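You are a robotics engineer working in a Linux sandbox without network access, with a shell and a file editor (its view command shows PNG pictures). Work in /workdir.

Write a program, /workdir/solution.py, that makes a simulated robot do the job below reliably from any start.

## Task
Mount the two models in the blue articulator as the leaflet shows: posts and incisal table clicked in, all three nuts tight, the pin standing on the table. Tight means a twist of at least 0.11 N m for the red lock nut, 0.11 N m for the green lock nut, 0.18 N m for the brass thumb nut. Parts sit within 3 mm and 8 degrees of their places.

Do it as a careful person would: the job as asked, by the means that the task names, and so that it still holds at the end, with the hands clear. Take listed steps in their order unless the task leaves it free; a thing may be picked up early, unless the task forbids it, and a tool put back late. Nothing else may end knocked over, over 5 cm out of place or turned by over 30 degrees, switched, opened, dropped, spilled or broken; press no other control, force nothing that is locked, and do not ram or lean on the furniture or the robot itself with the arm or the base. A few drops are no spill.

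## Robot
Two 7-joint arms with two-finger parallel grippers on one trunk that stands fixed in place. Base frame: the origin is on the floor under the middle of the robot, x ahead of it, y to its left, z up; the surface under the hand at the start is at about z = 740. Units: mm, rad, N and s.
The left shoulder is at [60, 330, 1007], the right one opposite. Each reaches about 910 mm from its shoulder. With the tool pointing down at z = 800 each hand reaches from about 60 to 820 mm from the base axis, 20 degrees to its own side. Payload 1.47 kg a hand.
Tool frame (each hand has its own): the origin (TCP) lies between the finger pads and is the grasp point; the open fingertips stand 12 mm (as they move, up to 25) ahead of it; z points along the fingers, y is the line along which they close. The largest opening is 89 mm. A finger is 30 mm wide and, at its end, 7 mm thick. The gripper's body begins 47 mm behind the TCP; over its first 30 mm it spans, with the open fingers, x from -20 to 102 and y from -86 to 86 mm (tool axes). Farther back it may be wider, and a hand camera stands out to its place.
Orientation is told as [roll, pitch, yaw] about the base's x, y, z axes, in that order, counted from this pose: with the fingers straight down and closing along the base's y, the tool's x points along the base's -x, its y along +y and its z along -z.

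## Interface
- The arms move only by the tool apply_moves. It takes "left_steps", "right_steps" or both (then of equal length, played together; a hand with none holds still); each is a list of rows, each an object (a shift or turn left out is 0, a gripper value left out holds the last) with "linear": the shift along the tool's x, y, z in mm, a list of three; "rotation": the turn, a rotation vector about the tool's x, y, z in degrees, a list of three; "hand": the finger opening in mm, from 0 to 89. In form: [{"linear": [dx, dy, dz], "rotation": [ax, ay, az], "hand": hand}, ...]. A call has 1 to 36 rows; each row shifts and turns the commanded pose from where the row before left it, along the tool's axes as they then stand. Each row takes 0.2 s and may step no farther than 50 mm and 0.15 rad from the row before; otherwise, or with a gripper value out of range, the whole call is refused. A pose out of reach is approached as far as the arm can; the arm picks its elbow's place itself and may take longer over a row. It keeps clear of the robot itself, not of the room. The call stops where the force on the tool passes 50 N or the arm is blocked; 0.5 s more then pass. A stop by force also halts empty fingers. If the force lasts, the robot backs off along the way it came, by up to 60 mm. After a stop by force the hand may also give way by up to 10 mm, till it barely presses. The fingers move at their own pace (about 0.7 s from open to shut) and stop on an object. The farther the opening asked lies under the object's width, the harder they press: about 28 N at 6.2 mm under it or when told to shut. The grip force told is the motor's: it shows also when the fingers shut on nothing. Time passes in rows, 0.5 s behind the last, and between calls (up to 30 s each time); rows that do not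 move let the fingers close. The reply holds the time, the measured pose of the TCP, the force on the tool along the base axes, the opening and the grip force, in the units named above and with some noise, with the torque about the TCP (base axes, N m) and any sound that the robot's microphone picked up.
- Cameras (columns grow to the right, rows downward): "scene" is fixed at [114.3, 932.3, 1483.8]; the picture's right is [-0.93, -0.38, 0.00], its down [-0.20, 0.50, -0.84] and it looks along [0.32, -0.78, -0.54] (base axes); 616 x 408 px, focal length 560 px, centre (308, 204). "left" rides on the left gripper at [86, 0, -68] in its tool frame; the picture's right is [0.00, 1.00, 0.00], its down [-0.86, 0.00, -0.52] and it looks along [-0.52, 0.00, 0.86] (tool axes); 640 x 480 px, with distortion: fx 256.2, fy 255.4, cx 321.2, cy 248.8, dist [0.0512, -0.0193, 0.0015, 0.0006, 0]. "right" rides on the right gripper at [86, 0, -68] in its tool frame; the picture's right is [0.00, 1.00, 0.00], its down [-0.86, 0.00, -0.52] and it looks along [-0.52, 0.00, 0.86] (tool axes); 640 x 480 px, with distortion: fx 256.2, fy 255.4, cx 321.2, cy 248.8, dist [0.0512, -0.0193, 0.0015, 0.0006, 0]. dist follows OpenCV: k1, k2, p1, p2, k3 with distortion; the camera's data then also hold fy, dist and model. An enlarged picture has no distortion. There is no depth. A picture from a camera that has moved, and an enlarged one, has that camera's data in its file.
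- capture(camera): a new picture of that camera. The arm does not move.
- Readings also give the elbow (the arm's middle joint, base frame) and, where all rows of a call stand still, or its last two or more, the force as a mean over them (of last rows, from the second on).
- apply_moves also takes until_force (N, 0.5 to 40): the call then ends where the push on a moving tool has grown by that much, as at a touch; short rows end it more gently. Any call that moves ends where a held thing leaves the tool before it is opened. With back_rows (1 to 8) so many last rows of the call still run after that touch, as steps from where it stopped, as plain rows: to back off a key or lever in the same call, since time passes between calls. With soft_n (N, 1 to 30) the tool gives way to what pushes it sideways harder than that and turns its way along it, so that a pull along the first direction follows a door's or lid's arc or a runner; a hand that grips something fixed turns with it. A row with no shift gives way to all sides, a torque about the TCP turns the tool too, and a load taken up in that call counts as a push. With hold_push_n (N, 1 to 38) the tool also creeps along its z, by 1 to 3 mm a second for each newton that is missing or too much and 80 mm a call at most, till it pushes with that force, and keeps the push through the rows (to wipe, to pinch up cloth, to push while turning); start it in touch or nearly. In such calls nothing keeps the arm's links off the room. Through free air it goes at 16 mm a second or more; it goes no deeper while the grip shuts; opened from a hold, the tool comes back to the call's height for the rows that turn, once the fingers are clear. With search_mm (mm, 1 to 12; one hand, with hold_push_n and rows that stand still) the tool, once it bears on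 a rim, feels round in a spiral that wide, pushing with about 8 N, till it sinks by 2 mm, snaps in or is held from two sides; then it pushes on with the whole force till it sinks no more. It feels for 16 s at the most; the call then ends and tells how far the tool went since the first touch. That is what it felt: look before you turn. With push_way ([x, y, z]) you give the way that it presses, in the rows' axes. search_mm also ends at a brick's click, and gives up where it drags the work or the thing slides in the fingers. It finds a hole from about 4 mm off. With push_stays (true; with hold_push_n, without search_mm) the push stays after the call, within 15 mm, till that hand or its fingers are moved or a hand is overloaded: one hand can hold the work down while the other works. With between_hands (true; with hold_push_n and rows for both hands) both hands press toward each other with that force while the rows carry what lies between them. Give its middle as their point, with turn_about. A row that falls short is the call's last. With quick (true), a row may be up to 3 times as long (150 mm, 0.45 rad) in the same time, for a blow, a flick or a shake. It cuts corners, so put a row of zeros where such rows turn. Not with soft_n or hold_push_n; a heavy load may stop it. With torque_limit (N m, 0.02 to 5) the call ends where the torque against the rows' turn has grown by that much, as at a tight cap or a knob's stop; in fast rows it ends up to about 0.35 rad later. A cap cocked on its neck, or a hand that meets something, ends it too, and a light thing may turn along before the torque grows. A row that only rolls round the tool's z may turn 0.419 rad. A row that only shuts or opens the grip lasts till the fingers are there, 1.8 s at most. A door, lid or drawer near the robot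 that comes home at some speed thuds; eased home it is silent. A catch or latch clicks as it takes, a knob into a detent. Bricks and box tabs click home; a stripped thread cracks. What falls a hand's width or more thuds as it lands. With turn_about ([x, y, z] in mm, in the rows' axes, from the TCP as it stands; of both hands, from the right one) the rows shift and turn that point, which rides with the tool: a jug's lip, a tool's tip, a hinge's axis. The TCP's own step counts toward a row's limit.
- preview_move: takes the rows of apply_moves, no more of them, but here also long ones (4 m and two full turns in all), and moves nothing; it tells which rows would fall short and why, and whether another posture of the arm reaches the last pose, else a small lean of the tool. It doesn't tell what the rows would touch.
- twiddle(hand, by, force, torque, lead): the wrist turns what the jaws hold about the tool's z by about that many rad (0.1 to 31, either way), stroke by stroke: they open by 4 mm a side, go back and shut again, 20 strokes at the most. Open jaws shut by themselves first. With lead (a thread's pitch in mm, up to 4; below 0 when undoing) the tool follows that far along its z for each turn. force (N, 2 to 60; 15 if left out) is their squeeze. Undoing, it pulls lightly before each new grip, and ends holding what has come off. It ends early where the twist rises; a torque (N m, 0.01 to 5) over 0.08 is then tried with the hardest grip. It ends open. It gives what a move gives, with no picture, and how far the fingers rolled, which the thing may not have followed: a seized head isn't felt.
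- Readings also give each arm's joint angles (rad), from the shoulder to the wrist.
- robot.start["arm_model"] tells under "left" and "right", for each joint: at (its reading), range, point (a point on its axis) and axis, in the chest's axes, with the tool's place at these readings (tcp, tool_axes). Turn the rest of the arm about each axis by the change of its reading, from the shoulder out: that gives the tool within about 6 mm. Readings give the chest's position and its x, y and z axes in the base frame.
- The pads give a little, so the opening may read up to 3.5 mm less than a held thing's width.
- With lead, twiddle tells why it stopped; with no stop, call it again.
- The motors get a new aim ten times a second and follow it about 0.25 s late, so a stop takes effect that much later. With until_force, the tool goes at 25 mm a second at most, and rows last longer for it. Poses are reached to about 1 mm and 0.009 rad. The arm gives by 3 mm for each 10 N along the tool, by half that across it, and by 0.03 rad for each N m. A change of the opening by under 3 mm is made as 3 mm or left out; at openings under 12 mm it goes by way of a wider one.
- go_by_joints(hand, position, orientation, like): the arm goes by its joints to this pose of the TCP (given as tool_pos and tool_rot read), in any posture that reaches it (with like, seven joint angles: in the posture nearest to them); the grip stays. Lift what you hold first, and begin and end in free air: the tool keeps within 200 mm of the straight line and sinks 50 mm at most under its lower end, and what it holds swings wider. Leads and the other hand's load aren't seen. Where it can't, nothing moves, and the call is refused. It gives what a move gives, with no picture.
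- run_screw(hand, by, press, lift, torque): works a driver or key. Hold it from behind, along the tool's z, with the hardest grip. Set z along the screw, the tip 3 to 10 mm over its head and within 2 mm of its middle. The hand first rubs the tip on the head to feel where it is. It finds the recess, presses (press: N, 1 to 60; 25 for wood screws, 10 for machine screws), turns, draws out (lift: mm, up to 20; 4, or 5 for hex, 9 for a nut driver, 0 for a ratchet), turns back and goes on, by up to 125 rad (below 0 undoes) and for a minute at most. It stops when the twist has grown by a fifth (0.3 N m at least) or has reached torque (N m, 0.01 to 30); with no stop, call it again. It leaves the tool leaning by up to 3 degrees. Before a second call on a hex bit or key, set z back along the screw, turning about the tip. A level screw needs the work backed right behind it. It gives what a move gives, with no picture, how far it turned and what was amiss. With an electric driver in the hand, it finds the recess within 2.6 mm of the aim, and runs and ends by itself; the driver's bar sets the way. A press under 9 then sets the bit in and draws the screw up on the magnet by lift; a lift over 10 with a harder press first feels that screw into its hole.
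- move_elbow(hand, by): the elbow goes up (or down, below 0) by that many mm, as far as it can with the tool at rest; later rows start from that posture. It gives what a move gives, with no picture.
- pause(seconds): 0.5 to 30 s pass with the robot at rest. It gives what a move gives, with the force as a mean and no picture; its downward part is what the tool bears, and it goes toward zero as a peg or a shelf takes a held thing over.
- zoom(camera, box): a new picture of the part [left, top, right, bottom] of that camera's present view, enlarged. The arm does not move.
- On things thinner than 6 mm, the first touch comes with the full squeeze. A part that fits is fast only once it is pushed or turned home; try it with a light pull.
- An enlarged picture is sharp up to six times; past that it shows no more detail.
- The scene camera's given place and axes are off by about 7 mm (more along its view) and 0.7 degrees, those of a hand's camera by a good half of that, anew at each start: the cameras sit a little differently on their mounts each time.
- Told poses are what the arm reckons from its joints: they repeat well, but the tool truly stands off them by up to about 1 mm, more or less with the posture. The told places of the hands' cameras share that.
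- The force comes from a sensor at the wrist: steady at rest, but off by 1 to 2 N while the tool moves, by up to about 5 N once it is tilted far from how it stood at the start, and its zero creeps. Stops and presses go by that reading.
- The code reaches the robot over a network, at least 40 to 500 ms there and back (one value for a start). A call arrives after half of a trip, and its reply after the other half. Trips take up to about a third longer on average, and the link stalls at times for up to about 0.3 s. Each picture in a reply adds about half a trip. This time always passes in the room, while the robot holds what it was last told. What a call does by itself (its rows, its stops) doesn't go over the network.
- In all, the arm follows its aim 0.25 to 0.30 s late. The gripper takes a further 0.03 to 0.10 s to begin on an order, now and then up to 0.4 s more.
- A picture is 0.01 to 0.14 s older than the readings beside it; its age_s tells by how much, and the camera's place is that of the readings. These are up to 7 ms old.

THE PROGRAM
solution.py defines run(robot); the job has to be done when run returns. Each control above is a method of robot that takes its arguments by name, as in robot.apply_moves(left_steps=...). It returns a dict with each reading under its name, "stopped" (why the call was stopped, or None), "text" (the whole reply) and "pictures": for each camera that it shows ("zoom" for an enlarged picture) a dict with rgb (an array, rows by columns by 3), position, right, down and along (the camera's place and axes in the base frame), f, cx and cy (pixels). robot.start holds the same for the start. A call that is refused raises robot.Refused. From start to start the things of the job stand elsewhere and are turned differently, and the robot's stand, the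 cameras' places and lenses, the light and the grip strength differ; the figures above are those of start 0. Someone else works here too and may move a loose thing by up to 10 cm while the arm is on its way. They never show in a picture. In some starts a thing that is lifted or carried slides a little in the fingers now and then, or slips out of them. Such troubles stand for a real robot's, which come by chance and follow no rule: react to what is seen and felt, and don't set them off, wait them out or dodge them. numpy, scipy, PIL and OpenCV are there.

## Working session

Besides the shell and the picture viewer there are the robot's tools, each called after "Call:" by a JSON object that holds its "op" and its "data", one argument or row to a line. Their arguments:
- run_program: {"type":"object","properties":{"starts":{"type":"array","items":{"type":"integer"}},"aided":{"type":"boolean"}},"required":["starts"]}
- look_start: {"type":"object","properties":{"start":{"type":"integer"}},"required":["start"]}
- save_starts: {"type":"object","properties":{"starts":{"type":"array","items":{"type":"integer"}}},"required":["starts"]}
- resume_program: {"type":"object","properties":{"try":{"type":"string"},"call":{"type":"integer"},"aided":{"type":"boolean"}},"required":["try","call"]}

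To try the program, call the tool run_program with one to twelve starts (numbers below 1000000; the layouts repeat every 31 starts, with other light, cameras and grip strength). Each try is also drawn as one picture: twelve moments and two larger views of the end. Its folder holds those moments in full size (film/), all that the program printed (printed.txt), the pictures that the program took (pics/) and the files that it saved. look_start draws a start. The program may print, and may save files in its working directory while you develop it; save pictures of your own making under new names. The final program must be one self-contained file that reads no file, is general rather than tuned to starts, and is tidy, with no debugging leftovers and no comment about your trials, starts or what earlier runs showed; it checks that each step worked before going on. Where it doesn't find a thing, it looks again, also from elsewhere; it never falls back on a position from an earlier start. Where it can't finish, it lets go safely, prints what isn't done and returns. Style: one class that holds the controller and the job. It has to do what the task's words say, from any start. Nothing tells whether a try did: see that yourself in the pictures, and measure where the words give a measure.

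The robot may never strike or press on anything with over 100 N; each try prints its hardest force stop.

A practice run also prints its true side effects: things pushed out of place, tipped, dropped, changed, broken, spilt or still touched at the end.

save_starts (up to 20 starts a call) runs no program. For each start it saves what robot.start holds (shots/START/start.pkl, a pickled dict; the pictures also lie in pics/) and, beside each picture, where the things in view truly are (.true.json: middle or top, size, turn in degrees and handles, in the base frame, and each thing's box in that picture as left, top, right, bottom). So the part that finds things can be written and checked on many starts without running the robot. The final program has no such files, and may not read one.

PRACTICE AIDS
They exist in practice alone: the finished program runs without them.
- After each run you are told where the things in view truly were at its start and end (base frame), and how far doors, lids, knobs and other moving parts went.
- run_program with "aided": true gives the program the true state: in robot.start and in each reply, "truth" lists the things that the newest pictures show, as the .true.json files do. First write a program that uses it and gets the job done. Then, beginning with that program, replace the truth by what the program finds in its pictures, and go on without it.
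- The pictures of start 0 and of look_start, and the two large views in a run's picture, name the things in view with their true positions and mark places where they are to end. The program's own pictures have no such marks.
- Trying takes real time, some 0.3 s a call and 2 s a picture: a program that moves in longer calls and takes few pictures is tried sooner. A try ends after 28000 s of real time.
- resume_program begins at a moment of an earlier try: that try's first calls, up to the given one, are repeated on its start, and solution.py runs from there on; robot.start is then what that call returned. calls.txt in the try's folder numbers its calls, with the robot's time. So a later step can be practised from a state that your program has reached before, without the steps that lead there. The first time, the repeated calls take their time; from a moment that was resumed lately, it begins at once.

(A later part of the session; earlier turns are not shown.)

```bash
cd /workdir; cat src/c_job.py; cat src/d_dev.py; cat dev/e1.py
```

```text
class Articulator:
    """The controller of both arms, and the job."""

    def __init__(self, robot):
        self.robot = robot
        self.reading = dict(robot.start)
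        self.parts = make_parts()
        self.aim = {hand: self.tool(hand) for hand in SIDE}
        self.mount = {hand: MOUNT for hand in SIDE}
        self.shoulder = {hand: np.add(robot.start['chest position'], robot.start['arm_model'][hand]['point'][0])
                         for hand in SIDE}
        self.lens = {hand: robot.start['pictures'][hand] for hand in SIDE}
        self.calibrated = set()
        self.parked = set()
        self.where = {}
        self.held = None
        self.mounted = []
        self.strangers = np.zeros((0, 3))

    # ------------------------------------------------------------ moving

    def note(self, reply):
        self.reading.update(reply)
        return reply

    def tool(self, hand):
        T = np.eye(4)
        T[:3, :3] = Rotation.from_euler('xyz', self.reading[hand + '_tool_rot']).as_matrix()
        T[:3, 3] = self.reading[hand + '_tool_pos']
        return T @ DOWN

    def opening(self, hand):
        return self.reading[hand + '_grip_width']

    def force(self, hand):
        return np.array(self.reading[hand + '_contact_force'], float)

    def play(self, hand, poses, grip=None, rest=0, **options):
        """Takes the tool through the poses, one a row. Returns why it was stopped, if it was."""
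        poses = list(poses) + [poses[-1] if len(poses) else self.aim[hand]] * rest
        for first in range(0, len(poses), 36):
            rows = []
            for T in poses[first:first + 36]:
                step = inv(self.aim[hand]) @ T
                rows.append({'linear': step[:3, 3].tolist(), 'rotation': (turn_of(step) / DEG).tolist()})
                self.aim[hand] = T
            if grip is not None:
                rows[0]['hand'] = float(np.clip(grip, 0, 89))
            stopped = self.note(self.robot.apply_moves(**{hand + '_steps': rows}, **options))['stopped']
            distance, angle = gap(self.aim[hand], self.tool(hand))
            if stopped or distance > 1.5 or angle > 0.012:
                self.aim[hand] = self.tool(hand)
            if stopped:
                return stopped
        return None

    def line(self, hand, goal, step=40.0, **options):
        return self.play(hand, between(self.aim[hand], goal, step), **options)

    def settle(self, hand, goal, within=0.4):
        """Goes to a near pose and nudges the arm, whose joints stick a little, until it is there."""
        for _ in range(5):
            self.line(hand, goal, 15, rest=2)
            distance, angle = gap(self.tool(hand), goal)
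            if distance < within and angle < 0.005:
                break
            miss = inv(goal) @ self.tool(hand)
            self.aim[hand] = goal @ pose(0.6 * miss[:3, 3], 0.6 * turn_of(miss))

    def grip(self, hand, opening):
        self.play(hand, [], grip=opening, rest=3)

    def slack(self, hand, T):
        """How much farther the arm could stretch at this pose."""
        flange = T[:3, 3] - 247 * T[:3, 2] - self.shoulder[hand]
        along = flange @ T[:3, 2]
        return 631 - np.hypot(along, np.linalg.norm(flange - along * T[:3, 2]) - 76)

    def within_reach(self, hand, T):
        inward = unit((self.shoulder[hand] - T[:3, 3]) * [1, 1, 0])
        for _ in range(4):
            T = pose(inward * max(0.0, -self.slack(hand, T))) @ T
        return T

    def bearing(self, hand, point):
        return np.arctan2(point[1] - self.shoulder[hand][1], point[0] - self.shoulder[hand][0])

    def wrist(self, hand, T):
        """The wrist's turn, from its stop with the camera toward the shoulder."""
        return wrap(SIDE[hand] * (yaw_of(T) - self.bearing(hand, T[:3, 3])) - 155 * DEG) + 155 * DEG

    def obstacles(self, without=None):
        clouds = [apply(T, self.parts[name].model.cloud) for name, T in self.where.items() if name != without]
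        return np.concatenate(clouds + [self.strangers])

    def route(self, hand, goal, rise, retreat):
        """Up, across and down, with the wrist turning the way round that its joint allows."""
        start = self.aim[hand]
        turned = self.reading[hand + '_joint angles'][6] + np.pi - 15 * DEG
        first = turned + wrap(self.wrist(hand, start) - turned)
        yaws = [self.bearing(hand, T[:3, 3]) + SIDE[hand] * w for T, w in ((start, first), (goal, self.wrist(hand, goal)))]
        leans = [flat(yaw=-yaw) @ T for yaw, T in zip(yaws, (start, goal))]
        corners = [start]
        for t in np.linspace(0, 1, 2 + int(max(abs(yaws[1] - yaws[0]) / 0.25, gap(start, goal)[0] / 78))):
            T = flat(yaw=yaws[0] + t * (yaws[1] - yaws[0])) @ leans[0] @ pose(turn=t * turn_of(inv(leans[0]) @ leans[1]))
            T[:3, 3] = start[:3, 3] + t * (goal[:3, 3] - start[:3, 3])
            T[0, 3] -= retreat * min(1.0, 4 * t, 4 - 4 * t)
            if rise:
                T[2, 3] = max(start[2, 3], goal[2, 3]) + rise
            corners.append(self.within_reach(hand, T))
        corners.append(goal)
        return [T for A, B in zip(corners, corners[1:]) if np.dot(gap(A, B), [1, 100]) > 0.01 for T in between(A, B)]

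    def fly(self, hand, goal, grip=None):
        """Goes to a pose in free air, by the lowest route that keeps clear of everything."""
        cloud = self.obstacles(self.held and self.held.name)
        opening = max(self.opening(hand), grip or 0)
        load = self.held and (cKDTree(cloud), apply(self.held.pose, self.parts[self.held.name].model.cloud[::3]))

        def clearance(T):
            free = hand_clearance(T, opening, cloud)
            return min(free, load[0].query(apply(T, load[1]), distance_upper_bound=40)[0].min()) if load else free

        wanted = min(18.0, clearance(self.aim[hand]) - 1, clearance(goal) - 1)
        best, path = -1.0, []
        for rise, retreat in ((0, 0), (1, 0), (30, 0), (60, 0), (95, 0), (60, 70), (130, 0), (110, 80), (170, 130)):
            poses = self.route(hand, goal, rise, retreat)
            free = min(map(clearance, poses), default=wanted)
            if free > best:
                best, path = free, poses
            if free >= wanted:
                break
        stopped = self.play(hand, path, grip=grip, rest=2)
        if not stopped and gap(self.tool(hand), goal)[0] > 1.5:
            stopped = self.line(hand, goal, rest=2)
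        return not stopped and np.dot(gap(self.tool(hand), goal), [1, 100]) < 8

    def travel(self, hand, goal, grip=None):
        """Takes a hand to a pose over the work, with the other one out of its way."""
        self.park('left' if hand == 'right' else 'right')
        self.parked.discard(hand)
        return self.fly(hand, goal, grip)

    def park(self, hand):
        if hand not in self.parked:
            self.fly(hand, tool_pose(self.shoulder[hand] + (300, 150 * SIDE[hand], -30), 120 * DEG * SIDE[hand]))
            self.parked.add(hand)

    # ------------------------------------------------------------ looking

    def pixels(self, hand, T, points):
        """Where points would lie in the hand camera's whole picture with the tool at T."""
        lens, d = self.lens[hand], apply(inv(T @ self.mount[hand]), points)
        xy = d[:, :2] / np.maximum(d[:, 2:], 1.0)
        r2 = np.minimum((xy ** 2).sum(1, keepdims=True), 2.5)
        return xy * (1 + lens['dist'][0] * r2 + lens['dist'][1] * r2 ** 2) * lens['f'] + [lens['cx'], lens['cy']]

    def shoot(self, hand, points, margin=0.0):
        """An enlarged picture of the points and a margin round them."""
        T, size = self.tool(hand), np.array(self.lens[hand]['rgb'].shape[1::-1])
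        pixels = self.pixels(hand, T, np.concatenate([points + d for d in np.r_[np.eye(3)[:2], -np.eye(3)[:2]] * margin]))
        low, high = pixels.min(0) - 3, pixels.max(0) + 3
        half = size * np.clip(((high - low) / size).max(), 1 / 6, 1) / 2
        middle = np.clip((low + high) / 2, half, size - half)
        area = np.round(np.r_[middle - half, middle + half]).astype(int).tolist()
        picture = self.robot.zoom(camera=hand, box=area)['pictures']['zoom']
        axes = np.stack([picture['right'], picture['down'], picture['along']], 1)
        T[:3, :3] = Rotation.from_matrix(axes @ MOUNT[:3, :3].T).as_matrix()
        return SimpleNamespace(hand=hand, tool=T, camera=T @ self.mount[hand], f=picture['f'], cx=picture['cx'],
                               cy=picture['cy'], image=cv2.GaussianBlur(picture['rgb'].astype(np.float32), (0, 0), 1.0))

    def in_the_way(self, shot, name):
        """The fingers and the other parts, as far as they could hide this one."""
        things = [(finger_model(round(self.opening(shot.hand))), shot.tool)]
        for other, T in self.where.items():
            if self.held and other == self.held.name:
                T = shot.tool @ self.held.pose
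            if other != name and np.linalg.norm(T[:2, 3] - shot.tool[:2, 3]) < 260:
                things.append((self.parts[other].model, T))
        return things

    def measure(self, hand, name, guess, span=4.0, swing=6 * DEG, doubt=(0.6, 0.004), shot=None):
        """Fits an upright part within span and swing of a guess; doubt is that in its height and lean."""
        p = self.parts[name]
        shot = shot or self.shoot(hand, apply(guess, p.model.corners), span + 2)
        others = self.in_the_way(shot, name)
        step = max(1.0, span / 9)
        turn = 1.6 * step / np.linalg.norm((p.model.high - p.model.low)[:2] / 2.4)
        count = int(min(swing, np.pi / p.fold) / turn + 0.5) if p.fold else 0
        poses = [guess @ flat(yaw=k * turn) for k in range(-count, count + 1)]
        spread = (3, 3, doubt[0], doubt[1], doubt[1], 0.1 if p.fold else 1e-4)
        fits = [refine(shot, p.model, T, spread, others, 1.5 * step)
                for T in search(shot, p.model, poses, np.eye(3)[:2], span, step, others)]
        return max(fits, key=lambda fit: fit[1], default=(guess, 0.0)) + (shot,)

    def measure_held(self, hand):
        """Fits the part between the fingers, where it may have slid or swung. Returns the score."""
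        m = self.parts[self.held.name].model
        shot = self.shoot(hand, apply(self.tool(hand) @ self.held.pose, m.corners), 6)
        others, guess = self.in_the_way(shot, self.held.name), shot.tool @ self.held.pose
        pads = apply(shot.tool, (0, 0, fingertip(self.opening(hand)) - self.parts[self.held.name].depth / 2))
        poses = [about(guess, pads, shot.tool[:3, 1] * a * DEG) for a in range(-12, 13, 3)]
        spread = (1, 1, 0.6, 0.03, 0.03, 0.04 if self.parts[self.held.name].fold else 1e-4)
        starts = [guess] + search(shot, m, poses, shot.tool[:3, [0, 2]].T, 6, 1.0, others, 2)
        fits = [refine(shot, m, T, spread, others, 2.0) for T in starts]
        T, score = max(fits, key=lambda fit: fit[1] + 0.03 * (fit is fits[0]))
        self.held.pose = inv(shot.tool) @ T
        return score

    def viewpoint(self, hand, point, yaw, tilt, distance):
        """A reachable pose from which the hand's camera sees the point ahead of the fingers."""
        T = tool_pose(point, yaw, tilt)
        sight = apply(self.mount[hand], (0, -0.17 * distance, 0.985 * distance))
        return self.within_reach(hand, T @ pose(-sight))

    def calibrate(self, hand):
        """Finds how the camera sits on the hand, from views of the frame all round."""
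        frame, cloud, shots = self.parts['frame'].model, self.obstacles(), []
        corners = apply(self.where['frame'], frame.corners)
        middle = apply(self.where['frame'], frame.middle)
        for turn, tilts in ((25, (-15, -25)), (85, (10, -5, -20)), (150, (0, 20, 35, 50)), (225, (20, 35, 5, 50)),
                            (295, (-10, 5, -25))):
            for tilt in tilts:
                T = self.viewpoint(hand, middle, self.bearing(hand, middle) + SIDE[hand] * turn * DEG, tilt * DEG, 240)
                pixels = self.pixels(hand, T, corners)
                seen = (pixels > 10).all() and (pixels < (630, 340)).all()
                if seen and 10 * DEG < self.wrist(hand, T) < 320 * DEG and hand_clearance(T, 89, cloud) > 25:
                    if self.travel(hand, T, 89):
                        guess = shots[-1].seen if shots else self.where['frame']
                        T, score, shot = self.measure(hand, 'frame', guess, 18, 6 * DEG, (5, 0.015))
                        shot.seen, score = refine(shot, frame, T, (3, 3, 5, 0.02, 0.02, 0.02), self.in_the_way(shot, 'frame'))
                        shot.edges = find_edges(shot, frame, shot.seen, 0.8, self.in_the_way(shot, 'frame'))
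                        shots += [shot] * int(score > 0.4)
                    break
        if len(shots) < 3:
            return False
        start, mount = flat(*shots[0].seen[:2, 3], TABLE, yaw_of(shots[0].seen)), self.mount[hand]

        def errors(x):
            return np.concatenate([edge_errors(s, s.edges, start @ flat(*x[6:10]),
                                               pose(x[10 + 3 * k:13 + 3 * k]) @ s.tool @ mount @ pose(x[:3], x[3:6]))
                                   for k, s in enumerate(shots)])

        spread = np.r_[4, 4, 5, 0.008, 0.008, 0.008, 20, 20, 0.2, 0.1, np.full(3 * len(shots), 0.25)]
        x = np.zeros(len(spread))
        for tolerance in (15, 5, 1.5, 0.5, 0.3):
            x, score = solve(errors, [s.edges for s in shots], x, spread, tolerance)
        if score > 0.4:
            self.mount[hand], self.where['frame'] = mount @ pose(x[:3], x[3:6]), start @ flat(*x[6:10])
            self.calibrated.add(hand)
        return score > 0.4

    # ------------------------------------------------------------ choosing a grasp

    def awkwardness(self, hand, T, opening, lift, cloud):
        """What speaks against gripping or letting go at this pose, coming from above; inf if it can't be done."""
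        slack, wrist = min(self.slack(hand, T), self.slack(hand, raised(T, lift))), self.wrist(hand, T)
        if slack < 0 or not 10 * DEG < wrist < 322 * DEG:
            return np.inf
        lowest = apply(T, [(x, 0, fingertip(opening)) for x in (-15, 15)])[:, 2].min()
        cloud = cloud[cloud[:, 2] > lowest - 1]
        free = min(hand_clearance(raised(T, h), opening, cloud) for h in (0, lift / 2, lift))
        if free < 1.5:
            return np.inf
        return 60 / free + 30 / (slack + 8) + 0.15 * max(0.0, abs(wrist / DEG - 165) - 125)

    def seats(self, name, seat):
        """All the poses that count as this seat."""
        fold = self.parts[name].fold or 12
        return [seat @ flat(yaw=2 * np.pi * k / fold) for k in range(fold)]

    def plan(self, name, source, seats, tilts, hands=tuple(SIDE)):
        """The handiest hand and grasp for taking a part from its source to one of the seats."""
        p, cloud, best = self.parts[name], self.obstacles(name), None
        near = [cloud[np.linalg.norm(cloud[:, :2] - T[:2, 3], axis=1) < 230] for T in [source] + seats[:1]]
        lift = 80 if name == 'pin' else 40
        for tilt in tilts:
            for hand in hands:
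                for turn in p.grips:
                    G = grasp(p, turn, tilt * DEG)
                    cost = tilt + (hand in self.parked) + 0.7 * min(gap(self.aim[hand], source @ G)[1], 1.0)
                    if best and cost > best.cost:
                        continue
                    cost += self.awkwardness(hand, source @ G, min(89, p.width + 12), 40, near[0])
                    for seat in seats if cost < (best.cost if best else np.inf) else []:
                        total = cost + self.awkwardness(hand, seat @ G, p.width + 7, lift, near[1])
                        if total < (best.cost if best else np.inf):
                            best = SimpleNamespace(cost=total, hand=hand, grasp=G, seat=seat)
        return best


# ================================================================ DEV HARNESS
import pickle, os, time, traceback
from PIL import Image
np.set_printoptions(suppress=True, precision=2, linewidth=170)
TRUE={'articulator frame':('frame',(0,-6.5,10.5)),'post rack':('rack',(0,0,12)),'black mounting plate':('black plate',(0,0,6)),'incisal table':('incisal table',(0,0,7.5)),
 'yellow lower model':('lower model',(0,-1,11.5)),'purple bite record':('bite record',(0,-3.8,4)),'green upper model':('upper model',(0,-1,14)),'white mounting plate':('white plate',(0,0,15)),
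 'green post':('green post',(0,3.1,47)),'red post':('red post',(0,3.1,47)),'upper arm':('upper arm',(0,-8.5,8)),'green lock nut':('green nut',(0,0,7)),'red lock nut':('red nut',(0,0,7)),'brass thumb nut':('brass nut',(0,0,7)),'incisal pin':('pin',(0,0,43))}
def true_poses(things):
    return {TRUE[t['name']][0]:flat(*t['centre'],t['yaw']*DEG)@pose(-np.array(TRUE[t['name']][1])) for t in things or [] if t['name'] in TRUE}
def ps(T): return f"{T[:3,3].round(2)} rpy{(Rotation.from_matrix(T[:3,:3]).as_euler('xyz')/DEG).round(1)}"
class Spy:
    def __init__(s,robot): s.r=robot; s.start=robot.start; s.Refused=robot.Refused; s.n=0; s.truth={}; s.loud=False; s.take(robot.start)
    def take(s,r):
        for t in r.get('truth') or []: s.truth[t['name']]=t
    def __getattr__(s,k):
        def call(**kw):
            r=getattr(s.r,k)(**kw); s.n+=1; s.take(r)
            extra=[l for l in r['text'].split('\n') if not l.startswith(('left_','right_','chest','time_s','left joints','right joints','truth')) and 'an f, cx' not in l and l!='taken']
            if (extra or s.loud) and k not in('zoom','capture'):
                h=kw.get('hand') or ('left' if 'left_steps' in kw else 'right')
                print(f"   #{s.n} t={r.get('time_s')} {k}",{a:b for a,b in kw.items() if 'steps' not in a},r.get(h+'_tool_pos'),'F',r.get(h+'_contact_force'),'M',r.get(h+'_ft_torque'),'w',r.get(h+'_grip_width'),'|',' / '.join(extra)[:420])
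            return r
        return call
def draw(shot,items,name):
    im=np.clip(255*(shot.image/np.percentile(shot.image,99))**.75,0,255).astype(np.uint8)
    for m,T,others in items:
        for u in project(shot,apply(T,m.points[visible(shot,m,T,others)]))[0]: cv2.circle(im,tuple(np.round(np.clip(u,-1e4,1e4)*16).astype(int).tolist()),12,(255,255,0),-1,cv2.LINE_AA,4)
    os.makedirs('ov',exist_ok=True); Image.fromarray(im).save(f'ov/{name}.jpg',quality=88)
class Dev(Articulator):
    STATE=('mount','calibrated','parked','where','held','mounted','strangers','lens','shoulder')
    def __init__(s,robot,state=None):
        spy=Spy(robot)
        if state:
            d=pickle.load(open(state,'rb')); spy.start={**d['start'],**robot.start,'pictures':d['start']['pictures']}; spy.n=d['n']; spy.truth={**d['truth'],**spy.truth}
        Articulator.__init__(s,spy)
        if state:
            for k,v in d['attrs'].items(): setattr(s,k,v)
    def save(s,tag):
        s.note(s.robot.pause(seconds=0.5))
        attrs={k:v for k,v in s.__dict__.items() if k not in('robot','parts','reading','last_shot')}
        pickle.dump(dict(attrs=attrs,n=s.robot.n,truth=s.robot.truth,start=s.robot.start),open(f'state_{s.robot.n}.pkl','wb')); print(f'== SAVE {tag}: call {s.robot.n} t={s.reading["time_s"]}')
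    def shoot(s,*a,**k):
        s.last_shot=shot=Articulator.shoot(s,*a,**k); shot.n=s.robot.n
        os.makedirs('shots',exist_ok=True)
        pickle.dump(dict(shot={k:v for k,v in shot.__dict__.items() if k!='image'},where=dict(s.where),held=s.held and dict(s.held.__dict__),opening=s.opening(shot.hand),truth=dict(s.robot.truth)),open(f'shots/{shot.n}.pkl','wb'))
        return shot
    def measure(s,hand,name,guess,*a,**k):
        t=time.process_time(); T,score,shot=r=Articulator.measure(s,hand,name,guess,*a,**k)
        draw(shot,[(s.parts[name].model,T,s.in_the_way(shot,name))],f'{shot.n:04d}_{name.replace(" ","_")}')
        rel=' rel '+ps(inv(s.where['frame'])@T) if name!='frame' and 'frame' in s.where and gap(T,s.where['frame'])[0]<130 and T[2,3]>742 else ''
        print(f'  #{shot.n} measure {name} {score:.2f} {ps(T)} d={(inv(guess)@T)[:3,3].round(1)}{rel} ({time.process_time()-t:.1f}s)'); return r
    def measure_held(s,hand,*a,**k):
        old=s.held.pose; r=Articulator.measure_held(s,hand,*a,**k); shot=s.last_shot; n=s.held.name
        draw(shot,[(s.parts[n].model,shot.tool@s.held.pose,s.in_the_way(shot,n))],f'{shot.n:04d}_held_{n.replace(" ","_")}')
        print(f'  #{shot.n} held {n} {r:.2f} change {ps(inv(old)@s.held.pose)} w={s.opening(hand)}'); return r
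    def cheat(s):
        s.where.update(true_poses(s.robot.truth.values()))
        if 'rack' not in s.where: s.where['rack']=s.where['red post']@flat(z=-6)
def run(robot):
    s=Dev(robot); s.cheat()
    for h in ('left','right'):
        print(s.calibrate(h), ps(inv(MOUNT)@s.mount[h]), ps(s.where['frame']))
    s.save('calibrated')
    for name in ('black plate','incisal table','lower model','bite record','upper model','white plate'):
        p=s.parts[name]; seat=s.where['frame']@p.seat
        pl=s.plan(name,s.where[name],s.seats(name,seat),(0,8,16,24)); h=pl.hand
        print('PLAN',name,h,pl.cost,ps(s.where[name]@pl.grasp))
        s.travel(h,s.within_reach(h,raised(s.where[name]@pl.grasp,75)),89)
        T,sc,_=s.measure(h,name,s.where[name],6); s.where[name]=T
        goal=flat(*T[:2,3],TABLE,yaw_of(T))@pl.grasp
        s.robot.loud=True
        s.line(h,raised(goal,30),grip=p.width+12,rest=1); s.line(h,goal,5,until_force=6,rest=1); s.grip(h,0)
        s.held=SimpleNamespace(name=name,pose=inv(s.tool(h))@flat(*T[:2,3],TABLE,yaw_of(T)))
        s.line(h,raised(goal,40),15,rest=1); s.robot.loud=False
        s.measure_held(h)
        if name in('white plate','incisal table','lower model','black plate','bite record'):
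            o='left' if h=='right' else 'right'; sg=SIDE[h]
            s.travel(h,tool_pose((450,60*sg,1050),90*DEG*sg,0))
            s.line(h,tool_pose((450,60*sg,1050),90*DEG*sg,-70*DEG) if 0 else flat(450,60*sg,1050)@pose(turn=(-sg*80*DEG,0,0))@flat(yaw=90*DEG*sg)@DOWN,rest=2)
            s.fly(o,tool_pose((450,-200*sg,1060),-90*DEG*sg*-1 if 0 else 0,0)) if 0 else None
            s.fly(o,tool_pose((560,-200*sg,1040),45*DEG*-sg,0))
            s.line(o,flat(450,-150*sg,1080)@pose(turn=(sg*65*DEG,0,0))@flat(yaw=-90*DEG*sg)@flat(yaw=0)@DOWN,rest=2)
            s.shoot(o,apply(s.tool(h)@s.held.pose,p.model.corners),8); print('under',s.robot.n)
            s.line(o,tool_pose((560,-200*sg,1040),45*DEG*-sg,0)); s.parked.discard(o); s.park(o)
            s.line(h,tool_pose((450,60*sg,1050),90*DEG*sg,0))
        s.travel(h,s.within_reach(h,raised(pl.seat@pl.grasp,60)))
        s.measure_held(h)
        F,sc,_=s.measure(h,'frame',s.where['frame'],3,0); seat=F@inv(s.where['frame'])@pl.seat; s.where['frame']=F
        goal=seat@inv(s.held.pose); print('goal',ps(goal))
        s.robot.loud=True
        s.settle(h,raised(goal,9))
        s.line(h,raised(goal,-5),1.0,until_force=5)
        s.note(s.robot.pause(seconds=0.5)); print('touch',ps(inv(seat)@s.tool(h)@s.held.pose),s.force(h))
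        s.play(h,[],rest=10,hold_push_n=30 if name=='incisal table' else 8); s.aim[h]=s.tool(h)
        print('pushed',ps(inv(seat)@s.tool(h)@s.held.pose),s.force(h))
        s.where[name]=s.tool(h)@s.held.pose
        s.grip(h,p.width+8); s.held=None
        s.line(h,raised(s.aim[h],25),10); s.robot.loud=False; s.line(h,s.within_reach(h,raised(s.aim[h],40)),grip=89,rest=2)
        s.measure(h,'frame',s.where['frame'],3,0)
        s.where[name]=s.measure(h,name,s.where[name],3,doubt=(1.5,.02))[0]
        s.save(name)
```

```bash
cd /workdir; sed -e 's/ \/ .*stops so far[^/]*//; s/| .*stops so far.*$//' runs/007_start0/printed.txt | cut -c1-260 | head -190; ls runs/007_start0
```

```text
  #3 measure frame 0.79 [564.1  -54.39 740.08] rpy[ -0.2  -0.1 -83.7] d=[-1.7  1.8  0.6] (0.3s)
  #5 measure frame 0.80 [560.96 -53.79 739.44] rpy[  0.   -0.2 -83.7] d=[-0.9 -3.  -0.7] (0.2s)
  #7 measure frame 0.75 [558.21 -56.75 739.34] rpy[  0.   -0.2 -83.6] d=[ 2.6 -3.1 -0.1] (0.2s)
  #9 measure frame 0.77 [560.55 -60.4  738.46] rpy[ -0.1  -0.3 -83.6] d=[ 3.9  1.9 -0.9] (0.1s)
  #11 measure frame 0.77 [564.35 -59.62 739.93] rpy[  0.   -0.1 -83.6] d=[-0.3  3.9  1.5] (0.2s)
True [-2.89 -1.36 -1.38] rpy[-0.  -0.1  0.1] [561.79 -57.1  739.93] rpy[  0.    0.  -83.8]
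  #14 measure frame 0.79 [569.68 -57.09 739.78] rpy[ -0.2  -0.2 -83. ] d=[ 0.8  7.8 -0.1] (0.2s)
  #16 measure frame 0.82 [566.09 -63.03 736.1 ] rpy[  0.2  -0.  -83.1] d=[ 5.4 -4.3 -3.7] (0.2s)
  #18 measure frame 0.83 [558.45 -63.48 737.48] rpy[  0.3  -0.1 -83. ] d=[-0.5 -7.6  1.4] (0.2s)
  #20 measure frame 0.75 [556.86 -55.15 735.19] rpy[ -0.2  -0.5 -83.1] d=[-8.5 -0.6 -2.3] (0.1s)
  #22 measure frame 0.76 [562.29 -49.31 738.83] rpy[  0.2  -0.3 -83. ] d=[-5.1  6.1  3.7] (0.2s)
True [ 2.5  -5.63 -6.  ] rpy[-0.2 -0.6  0.8] [562.44 -57.25 739.99] rpy[  0.   0. -84.]
== SAVE calibrated: call 23 t=55.6
PLAN black plate right 5.593005285400153 [565.    76.   763.81] rpy[-180.    0.  160.]
  #26 measure black plate 0.76 [565.09  75.87 739.6 ] rpy[  -0.1   -0.  -110.2] d=[ 0.1  0.1 -0.4] (0.1s)
   #27 t=66.8 apply_moves {} [565.1, 75.4, 794.2] F [-0.1, 0.1, 0.1] M [-0.02, -0.01, 0.0] w 63.9 | 
   #28 t=69.0 apply_moves {'until_force': 6} [565.6, 75.1, 764.7] F [-0.1, 0.1, 0.3] M [-0.03, 0.0, 0.01] w 63.9 | 
   #29 t=70.6 apply_moves {} [565.6, 75.1, 764.8] F [0.0, 0.1, 0.4] M [-0.02, 0.01, 0.01] w 52.1 | 
   #30 t=72.2 apply_moves {} [565.1, 75.1, 804.3] F [0.1, 0.3, -0.1] M [-0.05, 0.03, 0.0] w 52.1 | 
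  #31 held black plate 0.60 change [ 0.4  -0.33 -0.  ] rpy[-0.3 -0.1 -0.7] w=52.1
under 36
  #41 held black plate 0.62 change [ 0.    0.07 -0.03] rpy[-0.2  0.1  0.8] w=52.1
  #42 measure frame 0.74 [562.55 -57.32 739.99] rpy[  0.2  -0.  -84. ] d=[0.1 0.1 0. ] (0.1s)
goal [561.61 -57.23 776.83] rpy[179.8   0.1   6.1]
   #43 t=103.1 apply_moves {} [562.1, -57.6, 785.4] F [0.0, 0.0, 0.0] M [0.0, 0.01, 0.01] w 52.1 | 
   #44 t=104.5 apply_moves {} [562.2, -57.5, 785.6] F [-0.1, 0.2, -0.1] M [-0.02, 0.0, 0.01] w 52.1 | 
   #45 t=105.9 apply_moves {} [562.2, -57.6, 785.6] F [0.0, 0.0, 0.1] M [-0.01, 0.01, 0.0] w 52.1 | 
   #46 t=107.3 apply_moves {} [561.7, -56.9, 786.1] F [0.1, -0.1, -0.1] M [0.02, 0.02, 0.01] w 52.1 | 
   #47 t=108.7 apply_moves {} [560.7, -57.3, 786.1] F [0.0, 0.1, -0.2] M [-0.01, 0.01, 0.01] w 52.1 | 
   #48 t=112.5 apply_moves {'until_force': 5} [561.6, -56.7, 777.0] F [0.1, 0.2, 0.3] M [-0.02, 0.0, 0.01] w 52.1 | stopped in row 15 (right hand): the force on the tool changed by as much as was asked; the commanded pose now lies on the row's line, as far alo
   #49 t=113.8 pause {'seconds': 0.5} [561.2, -56.9, 776.9] F [0.2, 0.1, 0.3] M [0.01, 0.0, 0.0] w 52.1 | 
touch [0.33 0.44 0.07] rpy[0.2 0.1 0.1] [0.2 0.1 0.3]
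   #50 t=116.6 apply_moves {'hold_push_n': 8} [561.8, -56.9, 776.7] F [-1.7, -0.4, 6.9] M [-0.14, 0.06, 0.11] w 52.1 | 
pushed [ 0.27 -0.21 -0.13] rpy[0.  0.1 0.1] [-1.7 -0.4  6.9]
   #51 t=118.6 apply_moves {} [561.7, -57.0, 776.8] F [0.1, 0.0, 0.1] M [0.01, 0.02, 0.01] w 60.1 | 
   #52 t=120.0 apply_moves {} [560.9, -57.4, 797.5] F [0.2, 0.1, -0.1] M [0.0, 0.04, 0.01] w 60.1 | 
  #54 measure frame 0.70 [562.68 -57.24 740.54] rpy[  0.  -0. -84.] d=[-0.1  0.1  0.6] (0.1s)
  #55 measure black plate 0.76 [562.72 -57.21 752.27] rpy[-0.4  0.1 95.9] d=[-0.2 -0.   0.4] rel [-0.09  0.22 12.28] rpy[ -0.3   0.1 179.9] (0.1s)
== SAVE black plate: call 56 t=123.5
PLAN incisal table right 6.041185529961452 [ 506.   -157.    766.77] rpy[180.   0.  -2.]
  #58 measure incisal table 0.76 [ 505.7  -157.11  739.35] rpy[ 0.   0.  -2.5] d=[-0.3 -0.1 -0.1] (0.0s)
   #59 t=127.4 apply_moves {} [506.7, -157.2, 796.7] F [0.0, 0.0, -0.2] M [0.02, 0.01, 0.0] w 40.0 | 
   #60 t=129.6 apply_moves {'until_force': 6} [506.5, -157.5, 767.4] F [-0.2, -0.3, -0.1] M [0.05, -0.02, 0.0] w 40.0 | 
   #61 t=131.4 apply_moves {} [506.4, -157.5, 767.6] F [-0.1, -0.1, 0.4] M [0.03, 0.01, 0.0] w 27.9 | 
   #62 t=133.0 apply_moves {} [506.1, -156.9, 807.2] F [0.0, -0.1, -0.1] M [0.03, 0.02, 0.01] w 27.9 | 
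  #63 held incisal table 0.84 change [-0.2  -0.4  -0.37] rpy[-0.1 -0.4 -0.1] w=27.9
under 69
  #75 held incisal table 0.85 change [-0.14 -0.08 -0.14] rpy[0.1 0.1 0.1] w=27.9
  #76 measure frame 0.71 [562.8  -57.68 740.07] rpy[  0.   -0.1 -84. ] d=[0.4 0.2 0.1] (0.1s)
goal [502.3  -63.81 780.12] rpy[179.9   0.4   6.1]
   #77 t=167.4 apply_moves {} [502.5, -63.4, 788.4] F [-0.1, 0.1, 0.1] M [-0.01, 0.0, 0.01] w 27.9 | 
   #78 t=168.8 apply_moves {} [502.9, -63.9, 788.5] F [0.2, 0.2, 0.0] M [-0.02, 0.04, 0.01] w 27.9 | 
   #79 t=170.2 apply_moves {} [503.0, -63.6, 789.3] F [0.0, 0.0, 0.0] M [0.0, 0.04, 0.0] w 27.9 | 
   #80 t=171.6 apply_moves {} [501.9, -64.2, 789.3] F [0.0, 0.2, -0.2] M [-0.01, 0.01, 0.0] w 27.9 | 
   #81 t=173.0 apply_moves {} [501.9, -64.2, 789.2] F [0.1, 0.0, -0.1] M [0.02, 0.04, 0.0] w 27.9 | 
   #82 t=176.0 apply_moves {'until_force': 5} [501.9, -63.6, 781.1] F [-0.3, 0.0, 1.1] M [-0.01, -0.01, 0.0] w 27.9 | stopped in row 11 (right hand): the force on the tool changed by as much as was asked; the commanded pose now lies on the row's line, as far a
   #83 t=177.2 pause {'seconds': 0.5} [502.0, -63.5, 781.1] F [-0.1, 0.1, 0.2] M [0.0, 0.01, 0.01] w 27.9 | 
touch [-0.21  0.27  0.98] rpy[-0.1 -0.1 -0.2] [-0.1  0.1  0.2]
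   #84 t=180.0 apply_moves {'hold_push_n': 30} [501.9, -63.7, 779.4] F [-13.1, -4.9, 28.6] M [-0.14, 0.25, 0.05] w 27.9 | heard: snap
pushed [-0.33  0.26 -0.73] rpy[ 0.2 -0.1 -0.2] [-13.1  -4.9  28.6]
   #85 t=182.0 apply_moves {} [502.8, -63.7, 779.4] F [0.0, 0.0, 0.3] M [0.0, 0.01, 0.01] w 36.3 | 
   #86 t=183.4 apply_moves {} [501.5, -64.2, 791.4] F [-0.3, 0.2, -0.1] M [-0.02, -0.03, 0.0] w 36.3 | 
  #88 measure frame 0.74 [562.88 -57.75 739.87] rpy[  0.1  -0.2 -84. ] d=[ 0.1  0.1 -0.2] (0.1s)
  #89 measure incisal table 0.88 [500.58 -64.39 751.  ] rpy[ 0.1 -1.3  5.6] d=[-0.2 -0.5 -0.3] rel [  0.24 -62.57  10.98] rpy[ 0.2 -1.2 89.6] (0.0s)
== SAVE incisal table: call 90 t=186.9
PLAN lower model right 5.325045606494928 [385.22 201.29 762.5 ] rpy[180.   0.  79.]
  #93 measure lower model 0.56 [395.79 199.72 740.11] rpy[ 0.   0.2 79. ] d=[ 0.5  0.3 -0.4] (0.1s)
   #94 t=193.8 apply_moves {} [385.1, 201.7, 792.1] F [-0.1, -0.1, 0.3] M [0.03, 0.01, 0.01] w 73.5 | 
   #95 t=196.0 apply_moves {'until_force': 6} [385.6, 201.2, 762.0] F [0.1, 0.1, 0.3] M [0.0, 0.03, 0.01] w 73.5 | 
   #96 t=197.8 apply_moves {} [385.1, 201.9, 763.3] F [-0.4, -1.0, 2.7] M [0.03, -0.08, -0.01] w 53.9 | 
   #97 t=199.4 apply_moves {} [385.3, 201.6, 802.1] F [-0.1, 0.1, -0.6] M [0.0, -0.02, 0.0] w 53.9 | 
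  #98 held lower model 0.20 change [-0.18  0.61  0.1 ] rpy[ 0.9 -0.1 -0.9] w=53.9
under 105
  #111 held lower model 0.19 change [-0.03 -0.01  0.26] rpy[-0.4 -0.2 -0.7] w=53.9
  #112 measure frame 0.65 [562.41 -57.16 739.99] rpy[ -0.1  -0.3 -83.9] d=[-0.6 -0.3 -0.1] (0.1s)
goal [572.91 -55.97 782.84] rpy[179.5  -0.1 -82. ]
   #113 t=237.2 apply_moves {} [572.6, -54.5, 791.4] F [0.2, 0.2, -0.3] M [-0.01, 0.04, 0.01] w 53.9 | 
   #114 t=238.6 apply_moves {} [572.8, -55.3, 791.2] F [0.4, 0.2, -0.2] M [-0.02, 0.07, 0.01] w 53.9 | 
   #115 t=240.1 apply_moves {} [572.9, -56.3, 792.3] F [0.1, 0.3, -0.2] M [-0.02, 0.03, 0.01] w 53.9 | 
   #116 t=241.5 apply_moves {} [572.9, -56.3, 792.3] F [0.1, 0.2, -0.4] M [-0.01, 0.04, 0.01] w 53.9 | 
   #117 t=242.9 apply_moves {} [573.1, -55.5, 792.0] F [-0.1, -0.1, -0.6] M [0.03, -0.01, 0.02] w 53.9 | 
   #118 t=245.5 apply_moves {'until_force': 5} [573.2, -55.6, 787.8] F [0.2, 0.1, 0.4] M [0.0, 0.03, 0.02] w 53.9 | stopped in row 9 (right hand): the force on the tool changed by as much as was asked; the commanded pose now lies on the row's line, as far alon
   #119 t=246.7 pause {'seconds': 0.5} [573.2, -55.6, 787.8] F [0.1, -0.2, 0.4] M [0.01, 0.02, 0.01] w 53.9 | 
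touch [-0.21  0.39  4.93] rpy[ 0.2 -0.3 -0. ] [ 0.1 -0.2  0.4]
   #120 t=249.5 apply_moves {'hold_push_n': 8} [573.8, -55.5, 787.8] F [-1.9, -0.4, 8.5] M [-0.03, 0.17, 0.02] w 53.9 | 
pushed [-0.29  1.05  4.91] rpy[ 0.3 -0.1 -0. ] [-1.9 -0.4  8.5]
   #121 t=251.6 apply_moves {} [573.6, -55.6, 787.8] F [0.0, 0.1, 0.1] M [0.01, 0.03, 0.01] w 69.1 | 
   #122 t=253.0 apply_moves {} [572.6, -56.1, 808.2] F [0.1, 0.0, 0.0] M [0.02, 0.03, 0.01] w 69.1 | 
  #124 measure frame 0.68 [562.55 -57.44 740.57] rpy[  0.   -0.4 -84. ] d=[0.3 0.1 0.6] (0.1s)
  #125 measure lower model 0.17 [566.03 -58.82 763.17] rpy[  0.4   0.  -92.1] d=[ 2.4  2.3 -1.8] rel [ 2.14  3.38 23.17] rpy[ 0.4  0.3 -8.2] (0.1s)
== SAVE lower model: call 126 t=256.5
PLAN bite record right 9.0139381226111 [ 389.34 -297.89  761.37] rpy[180.   0.  52.]
  #128 measure bite record 0.72 [ 398.06 -304.26  739.83] rpy[ 0.   0.  51.3] d=[ 0.4  0.2 -0.2] (0.1s)
   #129 t=263.6 apply_moves {} [389.9, -297.5, 791.5] F [0.0, 0.0, 0.2] M [0.01, 0.01, 0.01] w 74.7 | 
   #130 t=265.8 apply_moves {'until_force': 6} [391.9, -297.4, 765.2] F [-0.1, -0.2, 2.7] M [-0.04, -0.03, 0.0] w 75.3 | stopped in row 7 (right hand): the force on the tool changed by as much as was asked; the commanded pose now lies on the row's line, as far
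   #131 t=268.1 apply_moves {} [396.1, -297.0, 772.5] F [-4.3, -1.5, 29.8] M [-0.44, -0.24, -0.02] w 31.6 | 
   #132 t=269.5 apply_moves {} [384.9, -298.7, 793.6] F [0.2, 0.2, 0.3] M [-0.01, 0.05, 0.01] w 0.0 | 
  #133 held bite record 0.14 change [ 0.02 -0.36 -0.04] rpy[-0.3  0.4 -2.1] w=0.0
under 140
  #146 held bite record 0.14 change [ 0.55 -0.37 -0.02] rpy[0.6 0.2 1. ] w=0.0
  #147 measure frame 0.65 [562.43 -57.34 740.54] rpy[ -0.   -0.2 -83.9] d=[ 0.2 -0.   0.6] (0.1s)
goal [569.85 -59.68 812.61] rpy[178.5  -1.  -83.2]
   #148 t=307.1 apply_moves {} [570.4, -60.6, 821.7] F [-0.1, 0.0, 0.3] M [-0.03, 0.02, 0.01] w 0.0 | stopped in row 5 (right hand): the held thing left the tool; the commanded pose is now the measured one
   #149 t=308.5 apply_moves {} [570.3, -60.5, 821.7] F [0.1, 0.0, 0.2] M [0.01, 0.04, 0.01] w 0.0 | 
   #150 t=309.9 apply_moves {} [569.9, -59.6, 821.6] F [-0.1, 0.2, 0.1] M [-0.01, 0.02, 0.02] w 0.0 | 
   #151 t=313.5 apply_moves {'until_force': 5} [570.0, -59.9, 811.6] F [0.4, 0.3, 1.0] M [0.0, 0.02, 0.02] w 0.0 | stopped in row 14 (right hand): the force on the tool changed by as much as was asked; the commanded pose now lies on the row's line, as far alon
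   #152 t=314.7 pause {'seconds': 0.5} [570.0, -59.9, 811.7] F [-0.1, 0.3, 0.5] M [0.0, -0.01, 0.02] w 0.0 | 
touch [ 0.1   0.09 -0.89] rpy[-0.1  0.2 -0.1] [-0.1  0.3  0.5]
   #153 t=317.5 apply_moves {'hold_push_n': 8} [570.3, -59.9, 811.5] F [-2.1, 0.0, 8.3] M [0.02, 0.01, 0.04] w 0.0 | 
pushed [ 0.01  0.51 -1.11] rpy[ 0.1  0.4 -0. ] [-2.1  0.   8.3]
   #154 t=320.0 apply_moves {} [570.1, -60.0, 811.7] F [-0.1, 0.4, 0.4] M [-0.03, 0.0, 0.02] w 71.6 | 
   #155 t=321.5 apply_moves {} [569.8, -59.5, 832.0] F [0.0, 0.1, 0.5] M [0.0, 0.01, 0.01] w 71.6 | 
  #157 measure frame 0.60 [562.77 -57.28 740.64] rpy[  0.2  -0.4 -84. ] d=[-0.   0.3  0.1] (0.1s)
  #158 measure bite record 0.22 [559.76 -59.9  777.11] rpy[  1.1   0.5 -82.7] d=[ 2.4 -3.5 -1.8] rel [ 2.41 -2.94 36.56] rpy[1.2 0.8 1.2] (0.1s)
== SAVE bite record: call 159 t=325.1
PLAN upper model right 12.126206996857126 [728.59 -75.76 773.99] rpy[180.  -8. -23.]
  #161 measure upper model 0.69 [722.29 -84.68 740.3 ] rpy[  0.1  -0.1 -23.6] d=[-0.3  0.3  0.3] (0.1s)
   #162 t=330.3 apply_moves {} [728.1, -75.2, 803.8] F [0.1, 0.4, 0.5] M [-0.03, 0.04, 0.0] w 73.5 | 
   #163 t=332.5 apply_moves {'until_force': 6} [728.9, -75.5, 781.3] F [0.0, -0.3, 1.0] M [0.0, 0.04, 0.02] w 73.5 | stopped in row 7 (right hand): the force on the tool changed by as much as was asked; the commanded pose now lies on the row's line, as far alo
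   #164 t=333.8 apply_moves {} [730.6, -72.3, 790.3] F [-0.4, 0.0, 1.2] M [-0.02, 0.08, 0.0] w 8.4 
   #165 t=335.2 apply_moves {} [728.0, -76.2, 813.8] F [0.1, 0.2, -0.5] M [-0.01, 0.04, 0.01] w 8.4 
  #166 held upper model 0.06 change [-0.62  0.46  0.07] rpy[-0.  -0.5  1.4] w=8.4
   #167 t=339.1 apply_moves {} [573.2, -58.4, 879.0] F [-0.1, 0.3, -0.3] M [-0.02, 0.01, 0.02] w 8.4 
  #168 held upper model 0.09 change [-0.    0.39 -0.02] rpy[-0.8 -0.1 -0.9] w=8.4
  #169 measure frame 0.46 [562.57 -57.25 740.48] rpy[  0.   -0.4 -83.9] d=[-0.1  0.1 -0.1] (0.1s)
goal [575.87 -59.11 836.22] rpy[-179.1   -8.   -84.3]
   #170 t=341.8 apply_moves {} [575.9, -59.0, 844.6] F [-0.3, 0.1, -0.3] M [0.01, -0.01, 0.02] w 8.4 
   #171 t=343.2 apply_moves {} [575.9, -58.9, 844.6] F [-0.2, 0.3, -0.3] M [-0.01, -0.01, 0.01] w 8.4 
   #172 t=344.6 apply_moves {} [575.8, -59.2, 845.4] F [-0.1, 0.1, -0.4] M [0.0, 0.0, 0.01] w 8.4 
   #173 t=348.6 apply_moves {'until_force': 5} [576.4, -59.7, 831.6] F [0.1, 0.2, 0.3] M [0.0, 0.03, 0.01] w 0.0 
   #174 t=349.8 pause {'seconds': 0.5} [576.4, -59.7, 831.7] F [-0.2, -0.1, 0.1] M [0.03, -0.02, 0.02] w 0.0 
touch [ 0.67  0.3  -4.49] rpy[-0.2 -0.1 -0. ] [-0.2 -0.1  0.1]
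   #175 t=352.6 apply_moves {'hold_push_n': 8} [577.2, -60.0, 830.6] F [-2.0, 0.2, 8.1] M [0.02, 0.03, 0.03] w 0.0 
pushed [ 0.9   1.21 -5.62] rpy[-0.   0.1  0. ] [-2.   0.2  8.1]
   #176 t=355.1 apply_moves {} [577.1, -60.0, 830.7] F [-0.3, 0.2, 0.3] M [-0.01, -0.02, 0.02] w 70.1 
   #177 t=356.5 apply_moves {} [575.8, -60.4, 851.2] F [-0.1, 0.3, 0.3] M [-0.03, 0.01, 0.01] w 70.1 
   #178 t=357.9 apply_moves {} [576.7, -60.9, 891.3] F [0.0, 0.2, 0.2] M [-0.02, 0.02, 0.01] w 88.7 
  #179 measure frame 0.56 [562.77 -57.29 740.61] rpy[  0.3  -0.4 -84. ] d=[0.1 0.2 0.1] (0.1s)
  #180 measure upper model 0.11 [565.36 -61.42 780.13] rpy[ -0.3  -0.5 -86.2] d=[ 3.8  1.2 -0.1] rel [ 4.71  2.37 39.61] rpy[-0.3 -0.1 -2.3] (0.1s)
   #181 t=360.0 pause {'seconds': 0.5} [576.7, -60.8, 891.2] F [0.0, 0.2, 0.3] M [-0.02, 0.02, 0.01] w 88.7 
== SAVE upper model: call 181 t=360.0
PLAN white plate left 4.039693132214365 [596.   182.   763.81] rpy[180.   0. -70.]
   #182 t=365.7 apply_moves {} [361.0, -479.7, 979.6] F [-0.1, 0.1, 0.4] M [-0.01, 0.01, 0.02] w 88.7 
   #183 t=367.1 apply_moves {} [360.0, -480.2, 977.6] F [0.0, -0.1, 0.3] M [0.03, 0.02, 0.01] w 88.7 
   #184 t=370.7 apply_moves {} [595.4, 180.6, 838.9] F [-0.1, 0.8, -0.1] M [-0.13, -0.01, 0.01] w 88.7 
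   #185 t=372.1 apply_moves {} [595.6, 182.2, 838.8] F [0.0, 0.7, 0.1] M [-0.12, 0.0, 0.01] w 88.7 
  #186 measure white plate 0.79 [595.94 182.25 739.81] rpy[ -0.   -0.  -54.4] d=[-0.2  0.1 -0.2] (0.1s)
   #187 t=374.0 apply_moves {} [595.5, 182.6, 794.0] F [-0.1, 0.6, -0.1] M [-0.09, -0.01, 0.01] w 63.9 
   #188 t=376.2 apply_moves {'until_force': 6} [596.3, 182.2, 764.6] F [0.2, 0.6, -0.1] M [-0.09, 0.04, 0.01] w 63.9 
   #189 t=377.8 apply_moves {} [596.3, 182.2, 764.7] F [0.0, 0.5, -0.1] M [-0.07, 0.01, 0.01] w 51.5 
   #190 t=379.4 apply_moves {} [595.6, 182.7, 803.9] F [0.0, 0.3, -0.7] M [-0.06, 0.01, 0.0] w 51.5 
  #191 held white plate 0.64 change [-0.08  0.37  0.  ] rpy[ 0.2 -0.  -0. ] w=51.5
   #192 t=382.7 apply_moves {} [449.1, 60.9, 1050.1] F [0.1, 0.3, -0.6] M [-0.05, 0.02, 0.01] w 51.5 
   #193 t=386.1 apply_moves {} [449.0, 60.8, 1050.4] F [-0.3, 0.8, -0.5] M [-0.04, 0.01, 0.04] w 51.5 
   #194 t=389.7 apply_moves {} [558.4, -198.8, 1039.5] F [-0.3, 0.2, 0.3] M [-0.01, -0.02, 0.02] w 88.7 
   #195 t=391.1 apply_moves {} [559.9, -199.5, 1039.6] F [-0.1, 0.1, 0.2] M [0.0, 0.0, 0.02] w 88.7 
   #196 t=394.5 apply_moves {} [450.4, -149.8, 1079.4] F [0.1, 0.2, 0.2] M [0.0, 0.04, 0.05] w 88.7 
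under 197
   #198 t=397.9 apply_moves {} [560.3, -199.9, 1039.5] F [0.3, -0.1, 0.0] M [0.03, 0.05, 0.01] w 88.7 
   #199 t=401.5 apply_moves {} [360.1, -480.2, 977.4] F [0.1, 0.0, 0.3] M [0.01, 0.03, 0.01] w 88.7 
   #200 t=404.5 apply_moves {} [449.7, 61.4, 1050.2] F [0.3, 0.8, -0.5] M [-0.11, 0.03, 0.01] w 51.5 
   #201 t=407.0 apply_moves {} [561.8, -56.3, 893.1] F [0.1, 0.5, -0.6] M [-0.08, 0.03, 0.01] w 51.5 
  #202 held white plate 0.68 change [-0.02 -0.04  0.01] rpy[-0.2 -0.1  0.5] w=51.5
  #203 measure frame 0.61 [562.57 -57.15 740.16] rpy[  0.1  -0.4 -83.8] d=[-0.1  0.  -0.3] (0.1s)
goal [562.32 -56.95 833.34] rpy[-179.6   -0.5  -99.5]
   #204 t=409.9 apply_moves {} [561.1, -56.7, 843.4] F [0.0, 0.5, -0.8] M [-0.07, 0.0, 0.0] w 51.5 
   #205 t=411.3 apply_moves {} [562.1, -56.5, 842.2] F [0.1, 0.7, -0.5] M [-0.1, 0.03, 0.01] w 51.5 
   #206 t=412.7 apply_moves {} [562.6, -57.1, 842.3] F [0.1, 0.5, -0.6] M [-0.08, 0.02, 0.01] w 51.5 
   #207 t=414.1 apply_moves {} [561.6, -56.7, 842.9] F [0.0, 0.6, -0.7] M [-0.09, 0.0, 0.01] w 51.5 
   #208 t=415.5 apply_moves {} [562.0, -57.7, 842.7] F [-0.1, 0.6, -0.7] M [-0.1, -0.01, 0.0] w 51.5 
   #209 t=419.3 apply_moves {'until_force': 5} [562.7, -57.5, 829.2] F [-0.1, 0.9, 1.1] M [-0.09, 0.04, 0.01] w 51.5 
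   #210 t=420.5 pause {'seconds': 0.5} [360.2, -480.1, 977.4] F [0.0, 0.1, 0.2] M [0.0, 0.01, 0.01] w 88.7 
touch [ 0.58  0.29 -4.25] rpy[-0.1 -0.3 -0.4] [0.1 1.  0.5]
   #211 t=423.3 apply_moves {'hold_push_n': 8} [563.5, -58.8, 828.2] F [0.1, 0.8, 7.6] M [-0.05, -0.01, 0.02] w 51.5 
pushed [ 2.2   1.08 -5.16] rpy[ 0.2 -0.6 -0.3] [0.1 0.8 7.6]
   #212 t=425.4 apply_moves {} [563.4, -58.8, 828.3] F [0.4, 0.6, -0.2] M [-0.1, 0.07, 0.01] w 60.5 
   #213 t=426.8 apply_moves {} [562.1, -57.2, 847.6] F [0.3, 0.8, -0.3] M [-0.12, 0.06, -0.01] w 60.5 
   #214 t=428.2 apply_moves {} [562.5, -57.0, 888.1] F [0.3, 0.6, 0.0] M [-0.08, 0.05, 0.0] w 88.3 
  #215 measure frame 0.59 [562.4  -57.12 740.64] rpy[  0.1  -0.3 -83.8] d=[-0.1 -0.2  0.5] (0.2s)
  #216 measure white plate 0.11 [566.42 -61.98 803.4 ] rpy[  0.4  -1.  -81.9] d=[ 3.4  2.4 -0.2] rel [ 5.62  3.42 63.2 ] rpy[ 0.3 -0.6  1.9] (0.1s)
   #217 t=430.5 pause {'seconds': 0.5} [360.2, -480.1, 977.4] F [0.0, 0.3, 0.1] M [-0.03, 0.02, 0.01] w 88.7 
== SAVE white plate: call 217 t=430.5
calls.txt
film
film.png
ov
pics
printed.txt
shots
solution.py
state_126.pkl
state_159.pkl
state_181.pkl
state_217.pkl
state_23.pkl
state_56.pkl
state_90.pkl
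```

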